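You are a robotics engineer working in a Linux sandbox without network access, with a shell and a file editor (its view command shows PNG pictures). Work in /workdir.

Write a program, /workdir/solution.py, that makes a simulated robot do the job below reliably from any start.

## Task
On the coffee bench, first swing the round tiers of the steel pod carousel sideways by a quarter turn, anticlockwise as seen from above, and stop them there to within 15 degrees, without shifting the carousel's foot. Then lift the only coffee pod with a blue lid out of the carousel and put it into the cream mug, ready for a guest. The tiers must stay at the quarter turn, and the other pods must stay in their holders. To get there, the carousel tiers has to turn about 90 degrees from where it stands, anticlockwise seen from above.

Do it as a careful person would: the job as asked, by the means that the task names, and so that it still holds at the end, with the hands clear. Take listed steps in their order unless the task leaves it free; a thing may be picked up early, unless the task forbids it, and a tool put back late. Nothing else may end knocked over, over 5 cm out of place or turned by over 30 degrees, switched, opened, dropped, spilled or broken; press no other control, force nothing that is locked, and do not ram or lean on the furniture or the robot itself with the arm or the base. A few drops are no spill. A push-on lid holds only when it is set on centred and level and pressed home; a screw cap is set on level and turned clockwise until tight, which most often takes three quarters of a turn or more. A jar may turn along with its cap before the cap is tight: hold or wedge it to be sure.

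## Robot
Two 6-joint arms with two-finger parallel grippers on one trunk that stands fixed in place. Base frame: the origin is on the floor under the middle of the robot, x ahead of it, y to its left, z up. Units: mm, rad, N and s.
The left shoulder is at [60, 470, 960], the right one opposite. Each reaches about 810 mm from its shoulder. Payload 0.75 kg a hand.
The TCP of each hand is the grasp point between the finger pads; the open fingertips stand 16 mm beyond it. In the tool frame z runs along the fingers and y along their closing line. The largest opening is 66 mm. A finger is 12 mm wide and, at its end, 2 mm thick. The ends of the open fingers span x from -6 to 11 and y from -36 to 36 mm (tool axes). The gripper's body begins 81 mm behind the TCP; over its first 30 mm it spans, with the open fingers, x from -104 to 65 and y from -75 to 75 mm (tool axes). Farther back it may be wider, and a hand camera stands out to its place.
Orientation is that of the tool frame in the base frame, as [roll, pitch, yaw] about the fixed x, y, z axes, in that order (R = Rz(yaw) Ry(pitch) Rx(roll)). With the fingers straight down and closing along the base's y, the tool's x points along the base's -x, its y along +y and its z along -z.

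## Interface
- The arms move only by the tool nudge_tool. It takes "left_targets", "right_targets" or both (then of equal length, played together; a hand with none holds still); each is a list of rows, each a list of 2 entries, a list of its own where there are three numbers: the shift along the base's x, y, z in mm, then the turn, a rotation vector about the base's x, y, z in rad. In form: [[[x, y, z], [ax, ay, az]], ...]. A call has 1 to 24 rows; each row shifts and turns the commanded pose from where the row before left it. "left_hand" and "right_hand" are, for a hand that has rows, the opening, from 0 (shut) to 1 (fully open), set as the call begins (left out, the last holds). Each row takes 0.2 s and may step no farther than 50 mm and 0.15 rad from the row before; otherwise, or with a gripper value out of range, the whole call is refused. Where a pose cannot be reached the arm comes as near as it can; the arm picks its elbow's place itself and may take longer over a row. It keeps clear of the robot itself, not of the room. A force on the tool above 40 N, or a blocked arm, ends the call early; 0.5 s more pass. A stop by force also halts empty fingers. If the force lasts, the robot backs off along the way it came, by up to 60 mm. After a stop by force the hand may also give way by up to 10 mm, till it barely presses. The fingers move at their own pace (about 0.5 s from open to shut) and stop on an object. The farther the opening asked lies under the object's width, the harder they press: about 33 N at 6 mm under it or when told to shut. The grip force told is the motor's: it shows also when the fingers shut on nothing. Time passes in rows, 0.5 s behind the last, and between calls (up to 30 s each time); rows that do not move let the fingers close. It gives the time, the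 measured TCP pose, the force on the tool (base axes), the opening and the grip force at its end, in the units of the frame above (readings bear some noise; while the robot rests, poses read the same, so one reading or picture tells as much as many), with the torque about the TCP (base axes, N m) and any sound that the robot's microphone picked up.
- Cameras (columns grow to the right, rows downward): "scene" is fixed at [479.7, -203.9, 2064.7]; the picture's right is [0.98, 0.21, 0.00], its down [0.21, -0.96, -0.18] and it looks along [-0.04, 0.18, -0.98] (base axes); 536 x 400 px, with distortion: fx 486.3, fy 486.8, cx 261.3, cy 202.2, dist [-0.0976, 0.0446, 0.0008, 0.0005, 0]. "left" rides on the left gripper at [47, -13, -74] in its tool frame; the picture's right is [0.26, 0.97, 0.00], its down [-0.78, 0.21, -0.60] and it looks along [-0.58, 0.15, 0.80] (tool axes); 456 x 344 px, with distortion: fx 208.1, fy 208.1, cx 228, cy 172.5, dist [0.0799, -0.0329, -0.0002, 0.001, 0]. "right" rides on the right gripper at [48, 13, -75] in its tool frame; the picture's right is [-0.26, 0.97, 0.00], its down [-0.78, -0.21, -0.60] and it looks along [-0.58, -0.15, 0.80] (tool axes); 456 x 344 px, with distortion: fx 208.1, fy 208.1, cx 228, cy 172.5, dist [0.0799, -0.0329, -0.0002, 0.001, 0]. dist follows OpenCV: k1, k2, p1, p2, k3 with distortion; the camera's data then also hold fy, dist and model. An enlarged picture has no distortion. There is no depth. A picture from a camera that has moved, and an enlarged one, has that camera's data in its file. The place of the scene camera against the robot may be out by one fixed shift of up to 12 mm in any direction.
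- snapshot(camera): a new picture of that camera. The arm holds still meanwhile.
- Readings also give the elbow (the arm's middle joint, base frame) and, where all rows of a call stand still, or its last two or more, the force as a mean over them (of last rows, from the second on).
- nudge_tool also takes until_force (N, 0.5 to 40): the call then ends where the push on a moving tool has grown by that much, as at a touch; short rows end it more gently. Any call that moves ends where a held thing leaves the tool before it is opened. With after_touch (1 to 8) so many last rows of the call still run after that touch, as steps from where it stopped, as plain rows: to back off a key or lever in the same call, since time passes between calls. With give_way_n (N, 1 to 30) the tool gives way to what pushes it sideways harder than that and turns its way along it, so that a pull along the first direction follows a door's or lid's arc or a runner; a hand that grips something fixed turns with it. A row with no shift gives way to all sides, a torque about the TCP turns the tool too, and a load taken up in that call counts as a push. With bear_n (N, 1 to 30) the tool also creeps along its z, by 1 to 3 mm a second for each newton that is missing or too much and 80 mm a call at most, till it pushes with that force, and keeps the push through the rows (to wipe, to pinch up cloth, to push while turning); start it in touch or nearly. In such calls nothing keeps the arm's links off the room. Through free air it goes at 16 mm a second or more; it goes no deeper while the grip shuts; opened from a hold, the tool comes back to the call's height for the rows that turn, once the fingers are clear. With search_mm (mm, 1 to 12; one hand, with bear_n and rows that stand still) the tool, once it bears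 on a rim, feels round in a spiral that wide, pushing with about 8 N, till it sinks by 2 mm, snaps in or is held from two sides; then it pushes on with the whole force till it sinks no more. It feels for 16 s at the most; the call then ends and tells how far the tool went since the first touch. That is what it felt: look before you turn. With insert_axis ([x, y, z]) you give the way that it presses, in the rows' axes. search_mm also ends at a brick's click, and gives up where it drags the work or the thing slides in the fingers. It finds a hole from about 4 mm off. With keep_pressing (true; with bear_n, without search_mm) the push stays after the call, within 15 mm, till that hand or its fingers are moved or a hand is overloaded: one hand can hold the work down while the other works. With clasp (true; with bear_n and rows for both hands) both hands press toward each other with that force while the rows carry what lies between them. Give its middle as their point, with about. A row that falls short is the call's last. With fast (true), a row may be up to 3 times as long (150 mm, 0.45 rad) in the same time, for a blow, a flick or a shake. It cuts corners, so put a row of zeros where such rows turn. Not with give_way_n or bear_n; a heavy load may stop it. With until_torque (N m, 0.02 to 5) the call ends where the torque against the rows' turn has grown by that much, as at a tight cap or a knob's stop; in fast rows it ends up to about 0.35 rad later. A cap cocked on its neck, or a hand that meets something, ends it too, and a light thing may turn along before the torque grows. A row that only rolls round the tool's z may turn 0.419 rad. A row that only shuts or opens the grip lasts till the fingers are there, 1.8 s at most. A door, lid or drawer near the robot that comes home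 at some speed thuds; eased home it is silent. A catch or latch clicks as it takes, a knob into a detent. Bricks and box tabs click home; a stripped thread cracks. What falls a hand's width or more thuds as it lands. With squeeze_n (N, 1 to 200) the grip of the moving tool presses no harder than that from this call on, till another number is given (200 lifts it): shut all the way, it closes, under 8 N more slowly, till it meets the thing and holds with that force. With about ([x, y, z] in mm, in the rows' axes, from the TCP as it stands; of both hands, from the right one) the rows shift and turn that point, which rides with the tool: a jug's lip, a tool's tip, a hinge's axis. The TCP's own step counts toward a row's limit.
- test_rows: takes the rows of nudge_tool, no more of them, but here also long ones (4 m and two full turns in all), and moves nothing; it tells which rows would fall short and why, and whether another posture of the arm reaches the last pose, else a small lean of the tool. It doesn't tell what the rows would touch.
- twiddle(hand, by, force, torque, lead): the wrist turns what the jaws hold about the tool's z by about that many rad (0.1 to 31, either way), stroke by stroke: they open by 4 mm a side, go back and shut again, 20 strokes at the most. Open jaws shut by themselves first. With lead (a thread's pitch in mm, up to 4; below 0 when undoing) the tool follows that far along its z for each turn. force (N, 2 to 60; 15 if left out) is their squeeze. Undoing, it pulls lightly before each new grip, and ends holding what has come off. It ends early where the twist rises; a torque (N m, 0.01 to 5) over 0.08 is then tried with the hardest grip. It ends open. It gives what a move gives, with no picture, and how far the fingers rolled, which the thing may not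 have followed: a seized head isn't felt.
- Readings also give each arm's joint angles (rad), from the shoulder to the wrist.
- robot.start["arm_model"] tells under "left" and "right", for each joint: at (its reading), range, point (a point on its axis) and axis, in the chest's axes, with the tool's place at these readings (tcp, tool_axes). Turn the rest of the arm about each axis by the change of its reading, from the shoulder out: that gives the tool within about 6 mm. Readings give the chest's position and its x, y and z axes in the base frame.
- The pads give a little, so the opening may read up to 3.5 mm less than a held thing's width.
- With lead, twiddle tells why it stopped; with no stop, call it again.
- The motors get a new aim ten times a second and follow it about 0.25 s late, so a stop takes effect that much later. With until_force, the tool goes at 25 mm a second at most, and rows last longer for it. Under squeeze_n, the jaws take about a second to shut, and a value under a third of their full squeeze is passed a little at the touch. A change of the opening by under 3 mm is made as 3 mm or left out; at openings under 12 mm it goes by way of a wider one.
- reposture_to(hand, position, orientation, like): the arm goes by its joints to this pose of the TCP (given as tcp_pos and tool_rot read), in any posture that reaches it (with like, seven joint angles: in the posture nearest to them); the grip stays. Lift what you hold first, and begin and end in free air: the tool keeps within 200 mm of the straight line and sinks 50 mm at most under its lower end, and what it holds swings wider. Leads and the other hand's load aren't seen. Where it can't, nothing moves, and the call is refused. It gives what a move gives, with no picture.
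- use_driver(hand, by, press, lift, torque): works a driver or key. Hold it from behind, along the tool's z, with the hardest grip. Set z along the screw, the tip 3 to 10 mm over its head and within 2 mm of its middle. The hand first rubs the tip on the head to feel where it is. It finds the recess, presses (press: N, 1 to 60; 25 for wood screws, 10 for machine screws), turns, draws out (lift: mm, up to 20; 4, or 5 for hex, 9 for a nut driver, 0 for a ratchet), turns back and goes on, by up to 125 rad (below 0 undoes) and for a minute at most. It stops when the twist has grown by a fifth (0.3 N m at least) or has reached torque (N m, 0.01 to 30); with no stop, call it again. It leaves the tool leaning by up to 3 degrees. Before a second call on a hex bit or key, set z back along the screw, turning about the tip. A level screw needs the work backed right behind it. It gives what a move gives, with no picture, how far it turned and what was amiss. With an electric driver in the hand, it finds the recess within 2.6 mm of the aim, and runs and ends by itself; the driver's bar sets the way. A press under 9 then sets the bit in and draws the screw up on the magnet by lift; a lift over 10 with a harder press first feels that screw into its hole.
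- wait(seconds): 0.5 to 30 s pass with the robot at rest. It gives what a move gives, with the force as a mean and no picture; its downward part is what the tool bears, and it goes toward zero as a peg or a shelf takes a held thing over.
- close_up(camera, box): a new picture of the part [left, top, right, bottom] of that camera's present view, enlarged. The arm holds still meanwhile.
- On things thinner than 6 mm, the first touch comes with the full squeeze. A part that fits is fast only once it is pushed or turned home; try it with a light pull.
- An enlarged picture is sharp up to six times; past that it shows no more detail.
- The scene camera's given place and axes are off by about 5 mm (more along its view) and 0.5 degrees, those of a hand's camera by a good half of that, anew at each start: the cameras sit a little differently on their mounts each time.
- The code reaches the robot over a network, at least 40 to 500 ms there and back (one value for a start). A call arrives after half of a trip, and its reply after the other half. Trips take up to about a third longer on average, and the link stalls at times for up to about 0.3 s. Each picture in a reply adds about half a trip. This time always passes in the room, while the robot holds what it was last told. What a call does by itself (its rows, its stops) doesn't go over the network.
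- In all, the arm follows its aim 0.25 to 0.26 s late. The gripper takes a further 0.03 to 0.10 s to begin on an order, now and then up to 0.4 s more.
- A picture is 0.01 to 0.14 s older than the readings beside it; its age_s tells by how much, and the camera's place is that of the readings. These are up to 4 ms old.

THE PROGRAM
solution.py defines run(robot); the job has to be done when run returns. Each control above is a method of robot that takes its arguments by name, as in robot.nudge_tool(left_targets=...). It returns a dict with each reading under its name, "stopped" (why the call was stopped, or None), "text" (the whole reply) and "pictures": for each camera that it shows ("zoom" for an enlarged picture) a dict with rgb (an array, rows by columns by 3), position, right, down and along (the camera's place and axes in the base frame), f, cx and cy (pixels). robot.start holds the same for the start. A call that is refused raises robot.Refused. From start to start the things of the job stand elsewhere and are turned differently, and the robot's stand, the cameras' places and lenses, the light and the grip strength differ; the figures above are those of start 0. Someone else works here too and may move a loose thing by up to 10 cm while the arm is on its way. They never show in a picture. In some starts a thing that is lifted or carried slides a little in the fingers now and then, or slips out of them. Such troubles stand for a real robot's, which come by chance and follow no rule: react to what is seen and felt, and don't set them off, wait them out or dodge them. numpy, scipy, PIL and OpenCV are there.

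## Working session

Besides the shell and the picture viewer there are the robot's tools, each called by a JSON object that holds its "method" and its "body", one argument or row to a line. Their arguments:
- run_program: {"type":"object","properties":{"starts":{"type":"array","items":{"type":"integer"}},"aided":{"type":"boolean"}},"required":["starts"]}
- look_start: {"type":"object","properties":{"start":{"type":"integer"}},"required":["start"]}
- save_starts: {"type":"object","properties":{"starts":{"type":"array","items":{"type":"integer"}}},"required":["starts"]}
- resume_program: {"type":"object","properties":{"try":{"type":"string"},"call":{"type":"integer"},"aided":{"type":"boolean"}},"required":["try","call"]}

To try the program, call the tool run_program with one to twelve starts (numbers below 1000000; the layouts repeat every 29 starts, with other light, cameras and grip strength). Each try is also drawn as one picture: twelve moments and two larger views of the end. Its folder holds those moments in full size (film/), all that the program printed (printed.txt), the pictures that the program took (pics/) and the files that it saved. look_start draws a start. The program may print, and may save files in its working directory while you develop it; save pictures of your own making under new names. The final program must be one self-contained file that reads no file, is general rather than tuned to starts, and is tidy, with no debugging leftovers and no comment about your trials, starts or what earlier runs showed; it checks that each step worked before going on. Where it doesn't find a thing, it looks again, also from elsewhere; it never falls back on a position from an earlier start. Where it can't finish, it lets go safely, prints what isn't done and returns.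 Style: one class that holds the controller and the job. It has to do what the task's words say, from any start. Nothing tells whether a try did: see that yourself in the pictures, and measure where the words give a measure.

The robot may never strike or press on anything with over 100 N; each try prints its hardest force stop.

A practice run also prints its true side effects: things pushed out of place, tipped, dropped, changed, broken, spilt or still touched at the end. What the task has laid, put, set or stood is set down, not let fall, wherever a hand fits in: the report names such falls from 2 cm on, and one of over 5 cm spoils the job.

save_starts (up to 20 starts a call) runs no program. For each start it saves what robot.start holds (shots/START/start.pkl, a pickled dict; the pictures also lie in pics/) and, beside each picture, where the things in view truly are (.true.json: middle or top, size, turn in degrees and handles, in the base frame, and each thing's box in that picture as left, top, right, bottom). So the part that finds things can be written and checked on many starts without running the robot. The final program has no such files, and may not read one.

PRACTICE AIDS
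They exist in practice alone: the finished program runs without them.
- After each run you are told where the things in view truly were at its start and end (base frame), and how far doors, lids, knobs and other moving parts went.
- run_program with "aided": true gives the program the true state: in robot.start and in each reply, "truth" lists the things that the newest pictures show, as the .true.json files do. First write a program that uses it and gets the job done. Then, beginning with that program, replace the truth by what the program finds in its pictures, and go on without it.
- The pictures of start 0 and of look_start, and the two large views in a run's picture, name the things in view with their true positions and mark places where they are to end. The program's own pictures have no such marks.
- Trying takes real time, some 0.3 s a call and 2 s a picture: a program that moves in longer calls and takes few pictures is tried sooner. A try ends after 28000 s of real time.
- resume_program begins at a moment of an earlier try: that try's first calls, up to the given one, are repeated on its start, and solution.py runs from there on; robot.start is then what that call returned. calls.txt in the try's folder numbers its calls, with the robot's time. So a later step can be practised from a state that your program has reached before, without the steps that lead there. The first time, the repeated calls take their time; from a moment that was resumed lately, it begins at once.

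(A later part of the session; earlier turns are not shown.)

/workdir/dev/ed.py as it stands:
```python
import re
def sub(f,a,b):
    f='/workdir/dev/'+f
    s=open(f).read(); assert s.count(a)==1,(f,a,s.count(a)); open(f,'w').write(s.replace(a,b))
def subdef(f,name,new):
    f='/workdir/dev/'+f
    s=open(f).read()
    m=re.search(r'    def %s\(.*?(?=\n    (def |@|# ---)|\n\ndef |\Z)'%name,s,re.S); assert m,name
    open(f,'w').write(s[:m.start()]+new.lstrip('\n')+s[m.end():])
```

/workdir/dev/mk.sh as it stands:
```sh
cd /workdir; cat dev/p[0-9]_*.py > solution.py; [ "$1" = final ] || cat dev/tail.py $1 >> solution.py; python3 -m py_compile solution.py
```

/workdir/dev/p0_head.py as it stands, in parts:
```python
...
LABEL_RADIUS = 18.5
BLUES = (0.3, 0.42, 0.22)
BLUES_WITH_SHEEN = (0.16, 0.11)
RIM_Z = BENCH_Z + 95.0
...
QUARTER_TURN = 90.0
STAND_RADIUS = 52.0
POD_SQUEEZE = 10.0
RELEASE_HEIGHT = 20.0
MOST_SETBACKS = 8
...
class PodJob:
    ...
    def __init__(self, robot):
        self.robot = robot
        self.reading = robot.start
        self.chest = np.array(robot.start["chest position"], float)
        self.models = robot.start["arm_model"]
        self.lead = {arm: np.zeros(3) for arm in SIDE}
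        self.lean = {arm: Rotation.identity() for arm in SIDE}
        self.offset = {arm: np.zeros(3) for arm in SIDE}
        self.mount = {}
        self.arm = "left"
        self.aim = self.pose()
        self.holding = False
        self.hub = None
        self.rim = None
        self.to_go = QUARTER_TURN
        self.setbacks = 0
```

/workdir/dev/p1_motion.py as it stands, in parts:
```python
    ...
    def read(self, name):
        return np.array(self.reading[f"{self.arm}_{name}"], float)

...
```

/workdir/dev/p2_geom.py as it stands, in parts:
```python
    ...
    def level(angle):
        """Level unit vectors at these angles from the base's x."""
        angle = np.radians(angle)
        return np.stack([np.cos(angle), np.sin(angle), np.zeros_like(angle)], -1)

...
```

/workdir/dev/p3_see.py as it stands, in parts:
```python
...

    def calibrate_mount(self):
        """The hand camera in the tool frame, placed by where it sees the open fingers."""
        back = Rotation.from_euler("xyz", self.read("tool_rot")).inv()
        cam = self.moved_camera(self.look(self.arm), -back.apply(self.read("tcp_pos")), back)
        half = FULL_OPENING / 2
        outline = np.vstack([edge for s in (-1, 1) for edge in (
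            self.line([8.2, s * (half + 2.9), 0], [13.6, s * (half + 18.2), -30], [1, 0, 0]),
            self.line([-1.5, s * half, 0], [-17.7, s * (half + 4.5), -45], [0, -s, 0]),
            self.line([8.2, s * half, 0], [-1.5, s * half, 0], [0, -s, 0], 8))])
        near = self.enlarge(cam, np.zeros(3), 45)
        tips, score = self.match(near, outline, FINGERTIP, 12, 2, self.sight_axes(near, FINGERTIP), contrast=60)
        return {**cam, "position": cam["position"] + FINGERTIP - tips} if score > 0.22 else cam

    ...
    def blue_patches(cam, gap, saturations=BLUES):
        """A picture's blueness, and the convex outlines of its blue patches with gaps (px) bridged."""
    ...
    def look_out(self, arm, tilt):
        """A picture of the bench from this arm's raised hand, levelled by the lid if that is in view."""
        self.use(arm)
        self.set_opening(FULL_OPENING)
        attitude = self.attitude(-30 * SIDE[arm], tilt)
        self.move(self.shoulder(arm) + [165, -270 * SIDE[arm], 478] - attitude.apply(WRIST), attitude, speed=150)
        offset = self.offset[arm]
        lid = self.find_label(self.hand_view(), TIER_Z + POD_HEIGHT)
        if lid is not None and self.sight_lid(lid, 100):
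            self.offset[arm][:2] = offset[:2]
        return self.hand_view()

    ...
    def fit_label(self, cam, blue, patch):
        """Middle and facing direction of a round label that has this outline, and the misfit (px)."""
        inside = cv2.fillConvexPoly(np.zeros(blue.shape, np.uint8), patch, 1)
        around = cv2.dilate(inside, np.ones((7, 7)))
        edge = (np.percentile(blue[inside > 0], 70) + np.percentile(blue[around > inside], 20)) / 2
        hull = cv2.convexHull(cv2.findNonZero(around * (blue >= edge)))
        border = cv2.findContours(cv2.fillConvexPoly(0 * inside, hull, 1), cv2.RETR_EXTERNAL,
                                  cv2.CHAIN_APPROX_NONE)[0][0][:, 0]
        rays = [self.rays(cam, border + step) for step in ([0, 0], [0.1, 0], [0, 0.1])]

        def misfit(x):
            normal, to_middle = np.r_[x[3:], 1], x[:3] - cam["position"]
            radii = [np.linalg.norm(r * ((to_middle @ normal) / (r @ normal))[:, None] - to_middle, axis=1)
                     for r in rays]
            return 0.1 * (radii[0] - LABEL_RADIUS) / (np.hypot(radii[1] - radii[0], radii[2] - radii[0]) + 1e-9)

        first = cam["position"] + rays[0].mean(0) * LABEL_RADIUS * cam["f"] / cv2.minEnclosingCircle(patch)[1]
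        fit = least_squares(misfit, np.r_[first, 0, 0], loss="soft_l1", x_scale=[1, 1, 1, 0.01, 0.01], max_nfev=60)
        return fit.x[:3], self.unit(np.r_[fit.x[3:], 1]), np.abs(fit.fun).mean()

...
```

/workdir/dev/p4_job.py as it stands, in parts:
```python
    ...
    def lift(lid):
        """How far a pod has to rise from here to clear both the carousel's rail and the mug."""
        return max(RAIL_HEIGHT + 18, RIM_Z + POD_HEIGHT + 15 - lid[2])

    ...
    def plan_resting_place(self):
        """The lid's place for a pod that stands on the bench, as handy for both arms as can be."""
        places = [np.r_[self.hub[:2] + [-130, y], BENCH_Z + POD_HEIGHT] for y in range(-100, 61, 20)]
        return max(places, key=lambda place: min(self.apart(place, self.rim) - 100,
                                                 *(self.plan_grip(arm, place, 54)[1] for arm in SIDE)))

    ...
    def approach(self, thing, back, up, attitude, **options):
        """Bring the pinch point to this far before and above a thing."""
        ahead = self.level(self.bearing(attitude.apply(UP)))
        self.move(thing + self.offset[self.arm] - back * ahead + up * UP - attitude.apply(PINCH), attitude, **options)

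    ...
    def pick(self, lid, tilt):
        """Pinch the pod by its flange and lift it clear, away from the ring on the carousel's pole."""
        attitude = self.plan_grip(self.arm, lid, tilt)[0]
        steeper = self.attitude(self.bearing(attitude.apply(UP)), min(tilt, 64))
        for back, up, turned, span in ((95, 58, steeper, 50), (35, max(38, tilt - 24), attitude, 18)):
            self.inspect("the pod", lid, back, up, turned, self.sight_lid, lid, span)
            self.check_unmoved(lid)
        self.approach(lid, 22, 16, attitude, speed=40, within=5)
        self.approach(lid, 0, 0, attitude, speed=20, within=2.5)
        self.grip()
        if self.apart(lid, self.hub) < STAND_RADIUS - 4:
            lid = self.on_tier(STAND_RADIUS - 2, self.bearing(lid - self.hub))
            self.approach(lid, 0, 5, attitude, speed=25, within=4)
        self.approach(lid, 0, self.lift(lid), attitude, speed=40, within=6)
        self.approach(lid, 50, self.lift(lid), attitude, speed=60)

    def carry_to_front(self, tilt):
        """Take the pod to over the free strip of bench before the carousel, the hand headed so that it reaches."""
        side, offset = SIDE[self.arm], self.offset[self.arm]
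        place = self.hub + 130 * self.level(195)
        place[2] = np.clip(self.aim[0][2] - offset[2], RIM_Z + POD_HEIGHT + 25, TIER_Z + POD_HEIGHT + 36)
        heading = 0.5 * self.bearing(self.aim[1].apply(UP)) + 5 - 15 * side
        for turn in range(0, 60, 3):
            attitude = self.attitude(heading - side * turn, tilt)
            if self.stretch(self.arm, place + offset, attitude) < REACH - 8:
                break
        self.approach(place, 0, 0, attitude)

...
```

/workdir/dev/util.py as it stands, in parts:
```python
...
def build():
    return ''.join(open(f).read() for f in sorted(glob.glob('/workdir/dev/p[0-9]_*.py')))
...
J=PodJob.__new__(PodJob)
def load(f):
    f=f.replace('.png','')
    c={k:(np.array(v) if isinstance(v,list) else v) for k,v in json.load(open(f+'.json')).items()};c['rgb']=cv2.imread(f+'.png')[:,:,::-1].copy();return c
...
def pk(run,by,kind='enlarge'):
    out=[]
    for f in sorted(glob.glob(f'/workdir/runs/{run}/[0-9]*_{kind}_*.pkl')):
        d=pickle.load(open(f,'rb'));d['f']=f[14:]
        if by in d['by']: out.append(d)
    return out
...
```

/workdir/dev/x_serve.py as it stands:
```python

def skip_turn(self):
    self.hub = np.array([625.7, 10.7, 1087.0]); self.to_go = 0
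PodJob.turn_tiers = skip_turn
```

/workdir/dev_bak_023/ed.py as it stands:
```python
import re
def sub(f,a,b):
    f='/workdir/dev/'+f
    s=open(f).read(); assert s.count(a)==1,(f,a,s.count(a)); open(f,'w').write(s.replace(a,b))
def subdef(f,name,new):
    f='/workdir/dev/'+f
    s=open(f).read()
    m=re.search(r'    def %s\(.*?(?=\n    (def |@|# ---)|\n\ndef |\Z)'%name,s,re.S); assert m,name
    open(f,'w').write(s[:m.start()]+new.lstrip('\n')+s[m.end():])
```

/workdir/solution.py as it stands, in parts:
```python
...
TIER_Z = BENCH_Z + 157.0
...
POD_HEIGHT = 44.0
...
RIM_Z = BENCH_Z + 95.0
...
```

```bash
cd /workdir && cat > dev/t_sheen.py <<'E'
from util import *
import util,re
src=build()
new=src.replace('''        edge = (np.percentile(blue[inside > 0], 70) + np.percentile(blue[around > inside], 20)) / 2
''','''        label = np.clip(cv2.dilate(blue, np.ones((11, 11))), *np.percentile(blue[inside > 0], [30, 70]))
        edge = (label + np.percentile(blue[around > inside], 20)) / 2
''')
G={};exec(new,G);K=G['PodJob'].__new__(G['PodJob'])
def sight(J,c,guess,sats):
    scale=c['f']/np.linalg.norm(guess-c['position'])
    for s in sats:
        blue,P=J.blue_patches(c,scale,(s,))
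        for p in P:
            if .6<cv2.minEnclosingCircle(p)[1]/(LABEL_RADIUS*scale)<2:
                x,f,m=J.fit_label(c,blue,p)
                if m<.5 and f[2]>.97 and np.linalg.norm(x-guess)<50: return s,x,np.degrees(f[:2]),float(round(m,2))
S=BLUES+(0.14,0.07)
for n in (153,155,158,162,164,190,193,196,273,278,280,282):
    print(n,sight(K,load(f'/workdir/runs/026_start25/pics/{n:03d}_zoom.png'),np.array([521,0,974.]),S))
D=[];none=0
for d in pk('02[2-5]*','sight_lid')+pk('019*','sight_lid'):
    if 'calibrate_mount' in d['by']: continue
    a=sight(J,d['cam'],d['args'][0],BLUES); b=sight(K,d['cam'],d['args'][0],S)
    if a and b: D.append([np.linalg.norm(a[1]-b[1]),np.linalg.norm(a[2]-b[2]),b[3]-a[3]])
    elif a or b: print('lost' if a else 'rescued',d['f'])
    else: none+=1
D=np.array(D); print(len(D),none,np.percentile(D,[0,50,95,100],axis=0).T)
E
python3 dev/t_sheen.py; python3 - <<'E'
import glob,re,numpy as np
np.set_printoptions(precision=1,suppress=True)
D=[]
for f in glob.glob('/workdir/runs/0[12]*/log.txt'):
    for part in open(f).read().split('STEP pick')[1:]:
        o=re.findall(r'sight_lid -> True offset \[(.*?)\]',part.split('STEP')[0])
        if len(o)==2: D.append(np.array(o[1].split(),float)-np.array(o[0].split(),float))
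D=np.array(D); print(len(D),D.mean(0),D.std(0),np.abs(D).max(0))
E
```

```text
153 (0.14, array([519.01,  -2.72, 974.55]), array([-0.82, -0.82]), 0.33)
155 (0.22, array([519.3 ,  -2.11, 975.11]), array([-0.82, -0.77]), 0.31)
158 (0.07, array([519.33,  -1.62, 973.85]), array([-1.14, -1.12]), 0.41)
162 None
164 (0.07, array([519.68,  -1.78, 973.6 ]), array([-0.97, -1.11]), 0.4)
190 (0.07, array([519.18,  -1.2 , 973.55]), array([-1.03, -1.23]), 0.42)
193 None
196 (0.07, array([520.54,  -2.03, 973.41]), array([-1.  , -1.09]), 0.39)
273 (0.14, array([518.41,  -2.51, 974.77]), array([-0.79, -0.97]), 0.3)
278 (0.07, array([519.25,  -1.43, 974.01]), array([-0.95, -1.12]), 0.38)
280 None
282 (0.07, array([523.19,  -2.14, 972.99]), array([-1.35, -1.14]), 0.42)
135 4 [[ 0.    0.04  0.52  2.22]
 [ 0.    0.04  0.21  0.41]
 [-0.14  0.    0.01  0.03]]
115 [-0.2  0.2  0.1] [1.5 1.9 0.6] [12.4  5.8  2.7]
```

```bash
cd /workdir && python3 - <<'E'
import sys; sys.path.insert(0,'dev')
from ed import *
sub('p3_see.py','''        edge = (np.percentile(blue[inside > 0], 70) + np.percentile(blue[around > inside], 20)) / 2
''','''        label = np.clip(cv2.dilate(blue, np.ones((11, 11))), *np.percentile(blue[inside > 0], [30, 70]))
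        edge = (label + np.percentile(blue[around > inside], 20)) / 2
''')
sub('p0_head.py','(0.16, 0.11)','(0.14, 0.07)')
E
export OMP_NUM_THREADS=1 OPENBLAS_NUM_THREADS=1; python3 dev/fuzz.py none 0 300 5| cut -c1-170; python3 dev/fuzz.py mug 0 150 5| cut -c1-170;  python3 dev/fuzz.py bench 0 300 7| cut -c1-150
sed -i 's/625.7, 10.7/621.0, 63.0/' dev/x_serve.py; sh dev/mk.sh dev/x_serve.py; sed -n 118,132p runs/026_start25/calls.txt | tr '\n' ';'
```

```text
none 300 of 300 flagged 0
False 108 [570. 115.] [-103. -289.] mug -> [-103. -289.  -62.] (24, 'back_off>set_down') (16, 'carry_to_front') lrrrrrr ['the right arm cannot reach [ 435.   75. 1092.]',
mug 149 of 150 flagged 1
False 50 [620. 115.] [ -97. -208.] pod -> [ -63. -134. -113.] (26, 'pick') (16, 'carry_to_front') l ['neither hand can get at the pod', 'Not done:  (n
False 124 [620. 115.] [-100. -173.] pod -> [ -72.  -95. -113.] (25, 'pick') (16, 'carry_to_front') l ['neither hand can get at the pod', 'Not done:  (
False 177 [620.  65.] [-133. -155.] pod -> [-119.  -76. -113.] (24, 'pick') (16, 'carry_to_front') l ['neither hand can get at the pod', 'Not done:  (
False 257 [620. 115.] [ -96. -208.] pod -> [ -74. -113. -113.] (24, 'set_down') (16, 'carry_to_front') l ['neither hand can get at the pod', 'Not done
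bench 78 of 82 flagged 4
118 161.8 s close_up;119 162.7 s nudge_tool;120 164.5 s nudge_tool;121 166.2 s nudge_tool;122 166.3 s snapshot;123 166.8 s close_up;124 167.0 s snapshot;125 167.2 s close_up;126 170.7 s nudge_tool;127 171.7 s nudge_tool;128 175.2 s nudge_tool;129 177.4 s nudge_tool;130 177.5 s close_up;131 184.5 s nudge_tool;132 185.7 s nudge_tool;
```

```bash
cd /workdir && python3 - <<'E'
import sys; sys.path.insert(0,'dev')
from ed import *
sub('p4_job.py','''        self.approach(lid, 50, self.lift(lid), attitude, speed=60)
''','''        self.approach(lid, np.clip(lid[0] - self.hub[0] + FREE_STRIP, 0, 50), self.lift(lid), attitude, speed=60)
''')
sub('p4_job.py','self.hub + 130 * self.level(195)','self.hub + FREE_STRIP * self.level(195)')
sub('p4_job.py','[-130, y]','[-FREE_STRIP, y]')
sub('p0_head.py','''STAND_RADIUS = 52.0
''','''STAND_RADIUS = 52.0
FREE_STRIP = 130.0
''')
E
export OMP_NUM_THREADS=1 OPENBLAS_NUM_THREADS=1; python3 dev/fuzz.py mug 100 320 5| cut -c1-170;  python3 dev/fuzz.py bench 0 300 0| cut -c1-150; sh dev/mk.sh dev/x_serve.py; sed -n 133,137p runs/026_start25/calls.txt | tr '\n' ';'; grep -n -i "snapshot\|close_up" runs/026_start25/calls.txt | awk -F: '$1>100 && $1<128{printf "%s;",$2}'
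```

```text
False 108 [570. 115.] [-103. -289.] mug -> [-103. -289.  -62.] (24, 'back_off>set_down') (16, 'carry_to_front') lrrrrrr ['the right arm cannot reach [ 441.   78. 1092.]',
True 314 [570. 115.] [-103. -280.] mug -> [-103. -280.  -62.] (24, 'back_off>set_down') (13, 'deliver>lower_into_mug') lrr ['the right arm cannot reach [ 444.   77. 1093.
mug 219 of 220 flagged 2
bench 78 of 82 flagged 4
133 185.8 s close_up;134 187.6 s nudge_tool;135 189.7 s nudge_tool;136 192.1 s nudge_tool;137 193.5 s nudge_tool;103 143.8 s snapshot;104 143.9 s close_up;105 144.4 s close_up;107 151.1 s close_up;111 157.7 s close_up;112 157.9 s snapshot;114 159.5 s close_up;116 160.7 s close_up;118 161.8 s close_up;122 166.3 s snapshot;123 166.8 s close_up;124 167.0 s snapshot;125 167.2 s close_up;
```

{"method": "resume_program", "body": {
  "try": "026_start25",
  "call": 121
}}

```text
start 25: the program ran to its end; ended at 280 s after 80 calls; force stops 0; side effects: none; picture: runs/027_start25/film.png
truly, at the start (base frame, mm): carousel tiers middle [620.0, 65.0, 1019.0], turned to 0.0 degrees (shut 0.0, open 360.0); coffee pod middle [650.0, 111.0, 1109.0], turned -30.0 degrees; mug middle [487.0, -151.0, 977.0], turned -124.0 degrees; toaster cancel button middle [510.0, -515.0, 968.0], slid to -0.0 (shut 0.0, open 2.0); toaster browning dial middle [507.0, -575.0, 968.0], turned to 100.0 degrees (shut 0.0, open 250.0); brass weight middle [500.0, -340.0, 955.0], turned -90.0 degrees; sugar packet dish middle [550.0, 435.0, 960.0], turned -90.0 degrees; sugar packet middle [550.0, 435.0, 948.0], turned -82.0 degrees; toaster lever middle [615.0, -545.0, 1053.0], slid to -0.0 (shut 0.0, open 76.0); brewer lid middle [569.0, 265.0, 1205.0], turned to -0.0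 degrees (shut 0.0, open 80.0); toaster middle [632.0, -545.0, 1025.0], turned -90.0 degrees; pod coffee brewer middle [640.0, 265.0, 1076.0], turned -90.0 degrees; painted glass bowl middle [670.0, -290.0, 993.0], turned -90.0 degrees; dark roast pouch middle [730.0, 435.0, 1065.0], turned -80.0 degrees
truly, at the end (base frame, mm): carousel tiers middle [620.0, 65.0, 1019.0], turned to 91.3 degrees (shut 0.0, open 360.0); coffee pod middle [493.0, -139.0, 959.0], turned 93.0 degrees; mug middle [487.0, -151.0, 977.0], turned -124.0 degrees; large cup button middle [513.0, 220.0, 1158.0], slid to -0.0 (shut 0.0, open 3.0); coffee pod middle [594.0, 17.0, 977.0], turned -119.0 degrees; coffee pod middle [591.0, 112.0, 977.0], turned 121.0 degrees; syrup pump middle [654.0, -65.0, 1276.0], slid to -0.0 (shut 0.0, open 20.0); brewer lid middle [569.0, 265.0, 1205.0], turned to -0.0 degrees (shut 0.0, open 80.0); syrup bottle middle [670.0, -65.0, 1077.0], turned -90.0 degrees; coffee pod middle [649.0, 18.0, 977.0], turned -59.0 degrees; pod carousel middle [620.0, 65.0, 1037.0], turned -90.0 degrees; coffee pod middle [646.0, 113.0, 977.0], turned 61.0 degrees; coffee pod middle [675.0, 66.0, 977.0], turned 1.0 degrees; sugar packet dish middle [550.0, 435.0, 960.0], turned -90.0 degrees; sugar packet middle [550.0, 435.0, 948.0], turned -82.0 degrees; pod coffee brewer middle [640.0, 265.0, 1076.0], turned -90.0 degrees
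truly, parts that move: carousel tiers turns from 0 (shut) to 360 (open) degrees: 0 at the start, 0 to 91.3 on the way, 91.3 at the end; toaster cancel button slides from 0 (shut) to 2 (open) mm: -0 at the start, -0 to -0 on the way, -0 at the end; toaster browning dial turns from 0 (shut) to 250 (open) degrees: 100 at the start, 100 to 100 on the way, 100 at the end; toaster lever slides from 0 (shut) to 76 (open) mm: -0 at the start, -0 to -0 on the way, -0 at the end; brewer lid turns from 0 (shut) to 80 (open) degrees: -0 at the start, -0 to -0 on the way, -0 at the end; syrup pump slides from 0 (shut) to 20 (open) mm: -0 at the start, -0 to -0 on the way, -0 at the end; large cup button slides from 0 (shut) to 3 (open) mm: -0 at the start, -0 to -0 on the way, -0 at the end
```

```bash
cd /workdir && python3 - <<'E'
import sys; sys.path.insert(0,'dev')
from ed import *
sub('p4_job.py','''        place = self.hub + FREE_STRIP * self.level(195)
        place[2] = np.clip(self.aim[0][2] - offset[2], RIM_Z + POD_HEIGHT + 25, TIER_Z + POD_HEIGHT + 36)
''','''        front, (_, y, z) = self.hub + FREE_STRIP * self.level(195), self.aim[0] - offset
        place = np.array([front[0], min(y, front[1]), np.clip(z, RIM_Z + POD_HEIGHT + 25, TIER_Z + POD_HEIGHT + 36)])
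''')
E
grep "plan_deliv\|sight_lid" runs/027_start25/log.txt | cut -c1-100
export OMP_NUM_THREADS=1 OPENBLAS_NUM_THREADS=1; python3 dev/fuzz.py none 0 300 3| cut -c1-170; python3 dev/fuzz.py mug 100 400 4| cut -c1-170;  python3 dev/fuzz.py bench 0 300 0| cut -c1-150; python3 dev/fuzz.py tier 0 60 0; sh dev/mk.sh final; awk 'length>120' solution.py | wc -l; md5sum solution.py; python3 -c "print([29*k+l for k,l in zip((1234,4321,5678,8765,10101,12121,14141,17171,20202,24242,28282,32323),(25,20,21,22,23,24,25,26,27,28,0,4))])"
```

```text
#4 plan_delivery -> (left 50 False)
#12 sight_lid -> True offset [-6.1 -4.0 3.5] lean [-0.7 1.0 0.0]
#15 sight_lid -> True offset [-4.3 -3.3 2.7] lean [-1.2 0.9 -0.0]
#36 plan_delivery -> (right 62 True)
#51 sight_lid -> True offset [1.9 0.7 2.7] lean [-0.409 0.208 0.004]
#54 sight_lid -> True offset [0.5 2.2 1.5] lean [0.042 -0.854 0.001]
none 300 of 300 flagged 0
mug 300 of 300 flagged 0
bench 78 of 82 flagged 4
tier 55 of 60 flagged 5
0
788a5e54e5f913e30d2ea2e4435cfc24  solution.py
[35811, 125329, 164683, 254207, 292952, 351533, 410114, 497985, 585885, 703046, 820178, 937371]
```

{"method": "run_program", "body": {
  "starts": [35811,125329,164683,254207,292952,351533,410114,497985,585885,703046,820178,937371]
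}}

```text
start 35811: the program ran to its end; ended at 155 s after 117 calls; force stops 0; side effects: none; picture: runs/028_start35811/film.png
truly, at the start (base frame, mm): carousel tiers middle [620.0, 65.0, 1019.0], turned to 0.0 degrees (shut 0.0, open 360.0); coffee pod middle [650.0, 111.0, 1109.0], turned -30.0 degrees; mug middle [487.0, -151.0, 977.0], turned -124.0 degrees; toaster cancel button middle [510.0, -515.0, 968.0], slid to -0.0 (shut 0.0, open 2.0); toaster browning dial middle [507.0, -575.0, 968.0], turned to 100.0 degrees (shut 0.0, open 250.0); brass weight middle [500.0, -340.0, 955.0], turned -90.0 degrees; sugar packet dish middle [550.0, 435.0, 960.0], turned -90.0 degrees; sugar packet middle [550.0, 435.0, 948.0], turned -82.0 degrees; toaster lever middle [615.0, -545.0, 1053.0], slid to -0.0 (shut 0.0, open 76.0); brewer lid middle [569.0, 265.0, 1205.0], turned to -0.0 degrees (shut 0.0, open 80.0); toaster middle [632.0, -545.0, 1025.0], turned -90.0 degrees; pod coffee brewer middle [640.0, 265.0, 1076.0], turned -90.0 degrees; painted glass bowl middle [670.0, -290.0, 993.0], turned -90.0 degrees; dark roast pouch middle [730.0, 435.0, 1065.0], turned -80.0 degrees
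truly, at the end (base frame, mm): carousel tiers middle [620.0, 65.0, 1019.0], turned to 90.4 degrees (shut 0.0, open 360.0); coffee pod middle [490.0, -138.0, 959.0], turned 84.0 degrees; mug middle [487.0, -151.0, 977.0], turned -124.0 degrees; coffee pod middle [593.0, 17.0, 977.0], turned -120.0 degrees; coffee pod middle [592.0, 112.0, 977.0], turned 120.0 degrees; syrup pump middle [654.0, -65.0, 1276.0], slid to -0.0 (shut 0.0, open 20.0); brewer lid middle [569.0, 265.0, 1205.0], turned to -0.0 degrees (shut 0.0, open 80.0); syrup bottle middle [670.0, -65.0, 1077.0], turned -90.0 degrees; coffee pod middle [648.0, 18.0, 977.0], turned -60.0 degrees; pod carousel middle [620.0, 65.0, 1037.0], turned -90.0 degrees; coffee pod middle [647.0, 113.0, 977.0], turned 60.0 degrees; coffee pod middle [675.0, 65.0, 977.0], turned 0.0 degrees; sugar packet dish middle [550.0, 435.0, 960.0], turned -90.0 degrees; pod coffee brewer middle [640.0, 265.0, 1076.0], turned -90.0 degrees; brewer water tank middle [731.0, 265.0, 1132.0], turned -90.0 degrees; brass weight middle [500.0, -340.0, 955.0], turned -90.0 degrees
truly, parts that move: carousel tiers turns from 0 (shut) to 360 (open) degrees: 0 at the start, 0 to 90.5 on the way, 90.4 at the end; toaster cancel button slides from 0 (shut) to 2 (open) mm: -0 at the start, -0 to -0 on the way, -0 at the end; toaster browning dial turns from 0 (shut) to 250 (open) degrees: 100 at the start, 100 to 100 on the way, 100 at the end; toaster lever slides from 0 (shut) to 76 (open) mm: -0 at the start, -0 to -0 on the way, -0 at the end; brewer lid turns from 0 (shut) to 80 (open) degrees: -0 at the start, -0 to -0 on the way, -0 at the end; syrup pump slides from 0 (shut) to 20 (open) mm: -0 at the start, -0 to -0 on the way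, -0 at the end

start 125329: the program ran to its end; ended at 234 s after 148 calls; force stops 0; side effects: none; picture: runs/028_start125329/film.png
truly, at the start (base frame, mm): carousel tiers middle [520.0, 15.0, 1019.0], turned to 0.0 degrees (shut 0.0, open 360.0); coffee pod middle [550.0, 61.0, 1109.0], turned -30.0 degrees; mug middle [432.0, -137.0, 977.0], turned 21.0 degrees; toaster cancel button middle [410.0, -565.0, 968.0], slid to -0.0 (shut 0.0, open 2.0); brass weight middle [400.0, -390.0, 955.0], turned -90.0 degrees; sugar packet dish middle [450.0, 385.0, 960.0], turned -90.0 degrees; toaster lever middle [515.0, -595.0, 1053.0], slid to -0.0 (shut 0.0, open 76.0); sugar packet middle [450.0, 385.0, 948.0], turned -82.0 degrees; toaster middle [532.0, -595.0, 1025.0], turned -90.0 degrees; brewer lid middle [469.0, 215.0, 1205.0], turned to -0.0 degrees (shut 0.0, open 80.0); painted glass bowl middle [570.0, -340.0, 993.0], turned -90.0 degrees; dark roast pouch middle [630.0, 385.0, 1065.0], turned -80.0 degrees; pod coffee brewer middle [540.0, 215.0, 1076.0], turned -90.0 degrees; brewer water tank middle [631.0, 215.0, 1132.0], turned -90.0 degrees
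truly, at the end (base frame, mm): carousel tiers middle [520.0, 15.0, 1019.0], turned to 86.3 degrees (shut 0.0, open 360.0); coffee pod middle [414.0, -136.0, 959.0], turned 43.0 degrees; mug middle [432.0, -137.0, 977.0], turned 21.0 degrees; large cup button middle [413.0, 170.0, 1158.0], slid to -0.0 (shut 0.0, open 3.0); brewer lid middle [469.0, 215.0, 1205.0], turned to -0.0 degrees (shut 0.0, open 80.0); toaster cancel button middle [410.0, -565.0, 968.0], slid to -0.0 (shut 0.0, open 2.0); coffee pod middle [496.0, 64.0, 977.0], turned 116.0 degrees; brass weight middle [400.0, -390.0, 955.0], turned -90.0 degrees; coffee pod middle [490.0, -31.0, 977.0], turned -124.0 degrees; toaster browning dial middle [407.0, -625.0, 968.0], turned to 100.0 degrees (shut 0.0, open 250.0); toaster lever middle [515.0, -595.0, 1053.0], slid to -0.0 (shut 0.0, open 76.0); syrup pump middle [554.0, -115.0, 1276.0], slid to -0.0 (shut 0.0, open 20.0); coffee pod middle [551.0, 61.0, 977.0], turned 56.0 degrees; pod carousel middle [520.0, 15.0, 1037.0], turned -90.0 degrees; coffee pod middle [544.0, -34.0, 977.0], turned -64.0 degrees; pod coffee brewer middle [540.0, 215.0, 1076.0], turned -90.0 degrees
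truly, parts that move: carousel tiers turns from 0 (shut) to 360 (open) degrees: 0 at the start, 0 to 86.5 on the way, 86.3 at the end; toaster cancel button slides from 0 (shut) to 2 (open) mm: -0 at the start, -0 to -0 on the way, -0 at the end; toaster lever slides from 0 (shut) to 76 (open) mm: -0 at the start, -0 to -0 on the way, -0 at the end; brewer lid turns from 0 (shut) to 80 (open) degrees: -0 at the start, -0 to -0 on the way, -0 at the end; large cup button slides from 0 (shut) to 3 (open) mm: -0 at the start, -0 to -0 on the way, -0 at the end; syrup pump slides from 0 (shut) to 20 (open) mm: -0 at the start, -0 to -0 on the way, -0 at the end; small cup button slides from 0 (shut) to 3 (open) mm: -0 at the start, -0 to -0 on the way, -0 at the end; toaster browning dial turns from 0 (shut) to 250 (open) degrees: 100 at the start, 100 to 100 on the way, 100 at the end
Backing off: the hand camera does not make out the pod

start 164683: the program ran to its end; ended at 121 s after 88 calls; force stops 0; side effects: none; picture: runs/028_start164683/film.png
truly, at the start (base frame, mm): carousel tiers middle [620.0, 115.0, 1019.0], turned to 0.0 degrees (shut 0.0, open 360.0); coffee pod middle [650.0, 161.0, 1109.0], turned -30.0 degrees; mug middle [524.0, -61.0, 977.0], turned 179.0 degrees; small cup button middle [513.0, 360.0, 1158.0], slid to -0.0 (shut 0.0, open 3.0); toaster cancel button middle [510.0, -465.0, 968.0], slid to -0.0 (shut 0.0, open 2.0); toaster browning dial middle [507.0, -525.0, 968.0], turned to 100.0 degrees (shut 0.0, open 250.0); brewer lid middle [569.0, 315.0, 1205.0], turned to -0.0 degrees (shut 0.0, open 80.0); sugar packet dish middle [550.0, 485.0, 960.0], turned -90.0 degrees; sugar packet middle [550.0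, 485.0, 948.0], turned -82.0 degrees; toaster lever middle [615.0, -495.0, 1053.0], slid to -0.0 (shut 0.0, open 76.0); brass weight middle [500.0, -290.0, 955.0], turned -90.0 degrees; toaster middle [632.0, -495.0, 1025.0], turned -90.0 degrees; pod coffee brewer middle [640.0, 315.0, 1076.0], turned -90.0 degrees; dark roast pouch middle [730.0, 485.0, 1065.0], turned -80.0 degrees
truly, at the end (base frame, mm): carousel tiers middle [620.0, 115.0, 1019.0], turned to 90.2 degrees (shut 0.0, open 360.0); coffee pod middle [538.0, -63.0, 959.0], turned 20.0 degrees; mug middle [524.0, -61.0, 977.0], turned 179.0 degrees; brewer lid middle [569.0, 315.0, 1205.0], turned to -0.0 degrees (shut 0.0, open 80.0); toaster cancel button middle [510.0, -465.0, 968.0], slid to -0.0 (shut 0.0, open 2.0); toaster browning dial middle [507.0, -525.0, 968.0], turned to 100.0 degrees (shut 0.0, open 250.0); coffee pod middle [592.0, 163.0, 977.0], turned 120.0 degrees; coffee pod middle [593.0, 67.0, 977.0], turned -120.0 degrees; syrup pump middle [654.0, -15.0, 1276.0], slid to -0.0 (shut 0.0, open 20.0); toaster lever middle [615.0, -495.0, 1053.0], slid to -0.0 (shut 0.0, open 76.0); coffee pod middle [647.0, 163.0, 977.0], turned 60.0 degrees; pod carousel middle [620.0, 115.0, 1037.0], turned -90.0 degrees; brass weight middle [500.0, -290.0, 955.0], turned -90.0 degrees; coffee pod middle [648.0, 67.0, 977.0], turned -60.0 degrees; pod coffee brewer middle [640.0, 315.0, 1076.0], turned -90.0 degrees; syrup bottle middle [670.0, -15.0, 1077.0], turned -90.0 degrees
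truly, parts that move: carousel tiers turns from 0 (shut) to 360 (open) degrees: 0 at the start, 0 to 90.2 on the way, 90.2 at the end; small cup button slides from 0 (shut) to 3 (open) mm: -0 at the start, -0 to -0 on the way, -0 at the end; toaster cancel button slides from 0 (shut) to 2 (open) mm: -0 at the start, -0 to -0 on the way, -0 at the end; toaster browning dial turns from 0 (shut) to 250 (open) degrees: 100 at the start, 100 to 100 on the way, 100 at the end; brewer lid turns from 0 (shut) to 80 (open) degrees: -0 at the start, -0 to -0 on the way, -0 at the end; toaster lever slides from 0 (shut) to 76 (open) mm: -0 at the start, -0 to -0 on the way, -0 at the end; syrup pump slides from 0 (shut) to 20 (open) mm: -0 at the start, -0 to -0 on the way, -0 at the end

start 254207: the program ran to its end; ended at 180 s after 104 calls; force stops 0; side effects: none; picture: runs/028_start254207/film.png
truly, at the start (base frame, mm): carousel tiers middle [570.0, 15.0, 1019.0], turned to 0.0 degrees (shut 0.0, open 360.0); coffee pod middle [600.0, 61.0, 1109.0], turned -30.0 degrees; mug middle [457.0, -129.0, 977.0], turned 28.0 degrees; toaster cancel button middle [460.0, -565.0, 968.0], slid to -0.0 (shut 0.0, open 2.0); small cup button middle [463.0, 260.0, 1158.0], slid to -0.0 (shut 0.0, open 3.0); brass weight middle [450.0, -390.0, 955.0], turned -90.0 degrees; toaster browning dial middle [457.0, -625.0, 968.0], turned to 100.0 degrees (shut 0.0, open 250.0); sugar packet dish middle [500.0, 385.0, 960.0], turned -90.0 degrees; sugar packet middle [500.0, 385.0, 948.0], turned -82.0 degrees; toaster lever middle [565.0, -595.0, 1053.0], slid to -0.0 (shut 0.0, open 76.0); brewer lid middle [519.0, 215.0, 1205.0], turned to -0.0 degrees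 (shut 0.0, open 80.0); toaster middle [582.0, -595.0, 1025.0], turned -90.0 degrees; painted glass bowl middle [620.0, -340.0, 993.0], turned -90.0 degrees; dark roast pouch middle [680.0, 385.0, 1065.0], turned -80.0 degrees; pod coffee brewer middle [590.0, 215.0, 1076.0], turned -90.0 degrees
truly, at the end (base frame, mm): carousel tiers middle [570.0, 15.0, 1019.0], turned to 88.1 degrees (shut 0.0, open 360.0); coffee pod middle [444.0, -131.0, 959.0], turned 1.0 degrees; mug middle [457.0, -129.0, 977.0], turned 28.0 degrees; brewer lid middle [519.0, 215.0, 1205.0], turned to -0.0 degrees (shut 0.0, open 80.0); small cup button middle [463.0, 260.0, 1158.0], slid to -0.0 (shut 0.0, open 3.0); coffee pod middle [544.0, 64.0, 977.0], turned 118.0 degrees; coffee pod middle [541.0, -32.0, 977.0], turned -122.0 degrees; syrup pump middle [604.0, -115.0, 1276.0], slid to -0.0 (shut 0.0, open 20.0); toaster cancel button middle [460.0, -565.0, 968.0], slid to -0.0 (shut 0.0, open 2.0); brass weight middle [450.0, -390.0, 955.0], turned -90.0 degrees; pod carousel middle [570.0, 15.0, 1037.0], turned -90.0 degrees; coffee pod middle [599.0, 62.0, 977.0], turned 58.0 degrees; coffee pod middle [596.0, -34.0, 977.0], turned -62.0 degrees; toaster browning dial middle [457.0, -625.0, 968.0], turned to 100.0 degrees (shut 0.0, open 250.0); syrup bottle middle [620.0, -115.0, 1077.0], turned -90.0 degrees; pod coffee brewer middle [590.0, 215.0, 1076.0], turned -90.0 degrees
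truly, parts that move: carousel tiers turns from 0 (shut) to 360 (open) degrees: 0 at the start, -0.2 to 88.4 on the way, 88.1 at the end; toaster cancel button slides from 0 (shut) to 2 (open) mm: -0 at the start, -0 to -0 on the way, -0 at the end; small cup button slides from 0 (shut) to 3 (open) mm: -0 at the start, -0 to -0 on the way, -0 at the end; toaster browning dial turns from 0 (shut) to 250 (open) degrees: 100 at the start, 100 to 100 on the way, 100 at the end; toaster lever slides from 0 (shut) to 76 (open) mm: -0 at the start, -0 to -0 on the way, -0 at the end; brewer lid turns from 0 (shut) to 80 (open) degrees: -0 at the start, -0 to -0 on the way, -0 at the end; syrup pump slides from 0 (shut) to 20 (open) mm: -0 at the start, -0 to -0 on the way, -0 at the end; large cup button slides from 0 (shut) to 3 (open) mm: -0 at the start, -0 to -0 on the way, -0 at the end

start 292952: the program ran to its end; ended at 96 s after 75 calls; force stops 0; side effects: none; picture: runs/028_start292952/film.png
truly, at the start (base frame, mm): carousel tiers middle [520.0, 115.0, 1019.0], turned to 0.0 degrees (shut 0.0, open 360.0); coffee pod middle [550.0, 161.0, 1109.0], turned -30.0 degrees; mug middle [384.0, -65.0, 977.0], turned 135.0 degrees; large cup button middle [413.0, 270.0, 1158.0], slid to -0.0 (shut 0.0, open 3.0); brewer lid middle [469.0, 315.0, 1205.0], turned to -0.0 degrees (shut 0.0, open 80.0); toaster cancel button middle [410.0, -465.0, 968.0], slid to -0.0 (shut 0.0, open 2.0); toaster browning dial middle [407.0, -525.0, 968.0], turned to 100.0 degrees (shut 0.0, open 250.0); toaster lever middle [515.0, -495.0, 1053.0], slid to -0.0 (shut 0.0, open 76.0); toaster middle [532.0, -495.0, 1025.0], turned -90.0 degrees;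 brass weight middle [400.0, -290.0, 955.0], turned -90.0 degrees; coffee pod middle [472.0, 142.0, 977.0], turned 150.0 degrees; coffee pod middle [472.0, 87.0, 977.0], turned -150.0 degrees; pod coffee brewer middle [540.0, 315.0, 1076.0], turned -90.0 degrees; syrup pump middle [554.0, -15.0, 1276.0], slid to -0.0 (shut 0.0, open 20.0); coffee pod middle [520.0, 60.0, 977.0], turned -90.0 degrees; pod carousel middle [520.0, 115.0, 1037.0], turned -90.0 degrees
truly, at the end (base frame, mm): carousel tiers middle [520.0, 115.0, 1019.0], turned to 86.1 degrees (shut 0.0, open 360.0); coffee pod middle [391.0, -72.0, 959.0], turned -9.0 degrees; mug middle [384.0, -65.0, 977.0], turned 135.0 degrees; large cup button middle [413.0, 270.0, 1158.0], slid to -0.0 (shut 0.0, open 3.0); toaster cancel button middle [410.0, -465.0, 968.0], slid to -0.0 (shut 0.0, open 2.0); toaster browning dial middle [407.0, -525.0, 968.0], turned to 100.0 degrees (shut 0.0, open 250.0); toaster lever middle [515.0, -495.0, 1053.0], slid to -0.0 (shut 0.0, open 76.0); brewer lid middle [469.0, 315.0, 1205.0], turned to -0.0 degrees (shut 0.0, open 80.0); toaster middle [532.0, -495.0, 1025.0], turned -90.0 degrees; coffee pod middle [496.0, 164.0, 977.0], turned 116.0 degrees; coffee pod middle [489.0, 69.0, 977.0], turned -124.0 degrees; brass weight middle [400.0, -290.0, 955.0], turned -90.0 degrees; pod carousel middle [520.0, 115.0, 1037.0], turned -90.0 degrees; coffee pod middle [551.0, 161.0, 977.0], turned 56.0 degrees; syrup pump middle [554.0, -15.0, 1276.0], slid to -0.0 (shut 0.0, open 20.0); coffee pod middle [544.0, 66.0, 977.0], turned -64.0 degrees
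truly, parts that move: carousel tiers turns from 0 (shut) to 360 (open) degrees: 0 at the start, 0 to 86.4 on the way, 86.1 at the end; large cup button slides from 0 (shut) to 3 (open) mm: -0 at the start, -0 to -0 on the way, -0 at the end; brewer lid turns from 0 (shut) to 80 (open) degrees: -0 at the start, -0 to -0 on the way, -0 at the end; toaster cancel button slides from 0 (shut) to 2 (open) mm: -0 at the start, -0 to -0 on the way, -0 at the end; toaster browning dial turns from 0 (shut) to 250 (open) degrees: 100 at the start, 100 to 100 on the way, 100 at the end; toaster lever slides from 0 (shut) to 76 (open) mm: -0 at the start, -0 to -0 on the way, -0 at the end; syrup pump slides from 0 (shut) to 20 (open) mm: -0 at the start, -0 to -0 on the way, -0 at the end

start 351533: the program ran to its end; ended at 118 s after 80 calls; force stops 0; side effects: none; picture: runs/028_start351533/film.png
truly, at the start (base frame, mm): carousel tiers middle [570.0, 65.0, 1019.0], turned to 0.0 degrees (shut 0.0, open 360.0); coffee pod middle [600.0, 111.0, 1109.0], turned -30.0 degrees; mug middle [452.0, -71.0, 977.0], turned 4.0 degrees; toaster cancel button middle [460.0, -515.0, 968.0], slid to -0.0 (shut 0.0, open 2.0); toaster browning dial middle [457.0, -575.0, 968.0], turned to 100.0 degrees (shut 0.0, open 250.0); sugar packet dish middle [500.0, 435.0, 960.0], turned -90.0 degrees; brass weight middle [450.0, -340.0, 955.0], turned -90.0 degrees; sugar packet middle [500.0, 435.0, 948.0], turned -82.0 degrees; toaster lever middle [565.0, -545.0, 1053.0], slid to -0.0 (shut 0.0, open 76.0); sugar packet middle [500.0, 435.0, 938.0], turned -98.0 degrees; brewer lid middle [519.0, 265.0, 1205.0], turned to -0.0 degrees (shut 0.0, open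 80.0); toaster middle [582.0, -545.0, 1025.0], turned -90.0 degrees; pod coffee brewer middle [590.0, 265.0, 1076.0], turned -90.0 degrees; dark roast pouch middle [680.0, 435.0, 1065.0], turned -80.0 degrees; painted glass bowl middle [620.0, -290.0, 993.0], turned -90.0 degrees; brewer water tank middle [681.0, 265.0, 1132.0], turned -90.0 degrees
truly, at the end (base frame, mm): carousel tiers middle [570.0, 65.0, 1019.0], turned to 89.9 degrees (shut 0.0, open 360.0); coffee pod middle [435.0, -66.0, 959.0], turned 11.0 degrees; mug middle [452.0, -71.0, 977.0], turned 4.0 degrees; toaster cancel button middle [460.0, -515.0, 968.0], slid to -0.0 (shut 0.0, open 2.0); brewer lid middle [519.0, 265.0, 1205.0], turned to -0.0 degrees (shut 0.0, open 80.0); toaster browning dial middle [457.0, -575.0, 968.0], turned to 100.0 degrees (shut 0.0, open 250.0); brass weight middle [450.0, -340.0, 955.0], turned -90.0 degrees; toaster lever middle [565.0, -545.0, 1053.0], slid to -0.0 (shut 0.0, open 76.0); coffee pod middle [543.0, 113.0, 977.0], turned 120.0 degrees; coffee pod middle [542.0, 17.0, 977.0], turned -120.0 degrees; toaster middle [582.0, -545.0, 1025.0], turned -90.0 degrees; syrup pump middle [604.0, -65.0, 1276.0], slid to -0.0 (shut 0.0, open 20.0); coffee pod middle [598.0, 113.0, 977.0], turned 60.0 degrees; pod carousel middle [570.0, 65.0, 1037.0], turned -90.0 degrees; coffee pod middle [597.0, 17.0, 977.0], turned -60.0 degrees; pod coffee brewer middle [590.0, 265.0, 1076.0], turned -90.0 degrees
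truly, parts that move: carousel tiers turns from 0 (shut) to 360 (open) degrees: 0 at the start, 0 to 90.1 on the way, 89.9 at the end; toaster cancel button slides from 0 (shut) to 2 (open) mm: -0 at the start, -0 to -0 on the way, -0 at the end; toaster browning dial turns from 0 (shut) to 250 (open) degrees: 100 at the start, 100 to 100 on the way, 100 at the end; toaster lever slides from 0 (shut) to 76 (open) mm: -0 at the start, -0 to -0 on the way, -0 at the end; brewer lid turns from 0 (shut) to 80 (open) degrees: -0 at the start, -0 to -0 on the way, -0 at the end; syrup pump slides from 0 (shut) to 20 (open) mm: -0 at the start, -0 to -0 on the way, -0 at the end

start 410114: the program ran to its end; ended at 255 s after 137 calls; force stops 0; side effects: none; picture: runs/028_start410114/film.png
truly, at the start (base frame, mm): carousel tiers middle [620.0, 65.0, 1019.0], turned to 0.0 degrees (shut 0.0, open 360.0); coffee pod middle [650.0, 111.0, 1109.0], turned -30.0 degrees; mug middle [487.0, -151.0, 977.0], turned -124.0 degrees; small cup button middle [513.0, 310.0, 1158.0], slid to -0.0 (shut 0.0, open 3.0); toaster cancel button middle [510.0, -515.0, 968.0], slid to -0.0 (shut 0.0, open 2.0); toaster browning dial middle [507.0, -575.0, 968.0], turned to 100.0 degrees (shut 0.0, open 250.0); brass weight middle [500.0, -340.0, 955.0], turned -90.0 degrees; sugar packet dish middle [550.0, 435.0, 960.0], turned -90.0 degrees; sugar packet middle [550.0, 435.0, 948.0], turned -82.0 degrees; toaster lever middle [615.0, -545.0, 1053.0], slid to -0.0 (shut 0.0, open 76.0); brewer lid middle [569.0, 265.0, 1205.0], turned to -0.0 degrees (shut 0.0, open 80.0); toaster middle [632.0, -545.0, 1025.0], turned -90.0 degrees; pod coffee brewer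 middle [640.0, 265.0, 1076.0], turned -90.0 degrees; painted glass bowl middle [670.0, -290.0, 993.0], turned -90.0 degrees; dark roast pouch middle [730.0, 435.0, 1065.0], turned -80.0 degrees
truly, at the end (base frame, mm): carousel tiers middle [620.0, 65.0, 1019.0], turned to 90.0 degrees (shut 0.0, open 360.0); coffee pod middle [495.0, -139.0, 959.0], turned 76.0 degrees; mug middle [487.0, -151.0, 977.0], turned -124.0 degrees; large cup button middle [513.0, 220.0, 1158.0], slid to -0.0 (shut 0.0, open 3.0); coffee pod middle [592.0, 17.0, 977.0], turned -120.0 degrees; small cup button middle [513.0, 310.0, 1158.0], slid to -0.0 (shut 0.0, open 3.0); coffee pod middle [593.0, 113.0, 977.0], turned 120.0 degrees; syrup pump middle [654.0, -65.0, 1276.0], slid to -0.0 (shut 0.0, open 20.0); brewer lid middle [569.0, 265.0, 1205.0], turned to -0.0 degrees (shut 0.0, open 80.0); coffee pod middle [647.0, 17.0, 977.0], turned -60.0 degrees; syrup bottle middle [670.0, -65.0, 1077.0], turned -90.0 degrees; pod carousel middle [620.0, 65.0, 1037.0], turned -90.0 degrees; coffee pod middle [648.0, 113.0, 977.0], turned 60.0 degrees; coffee pod middle [675.0, 65.0, 977.0], turned 0.0 degrees; sugar packet dish middle [550.0, 435.0, 960.0], turned -90.0 degrees; sugar packet middle [550.0, 435.0, 948.0], turned -82.0 degrees
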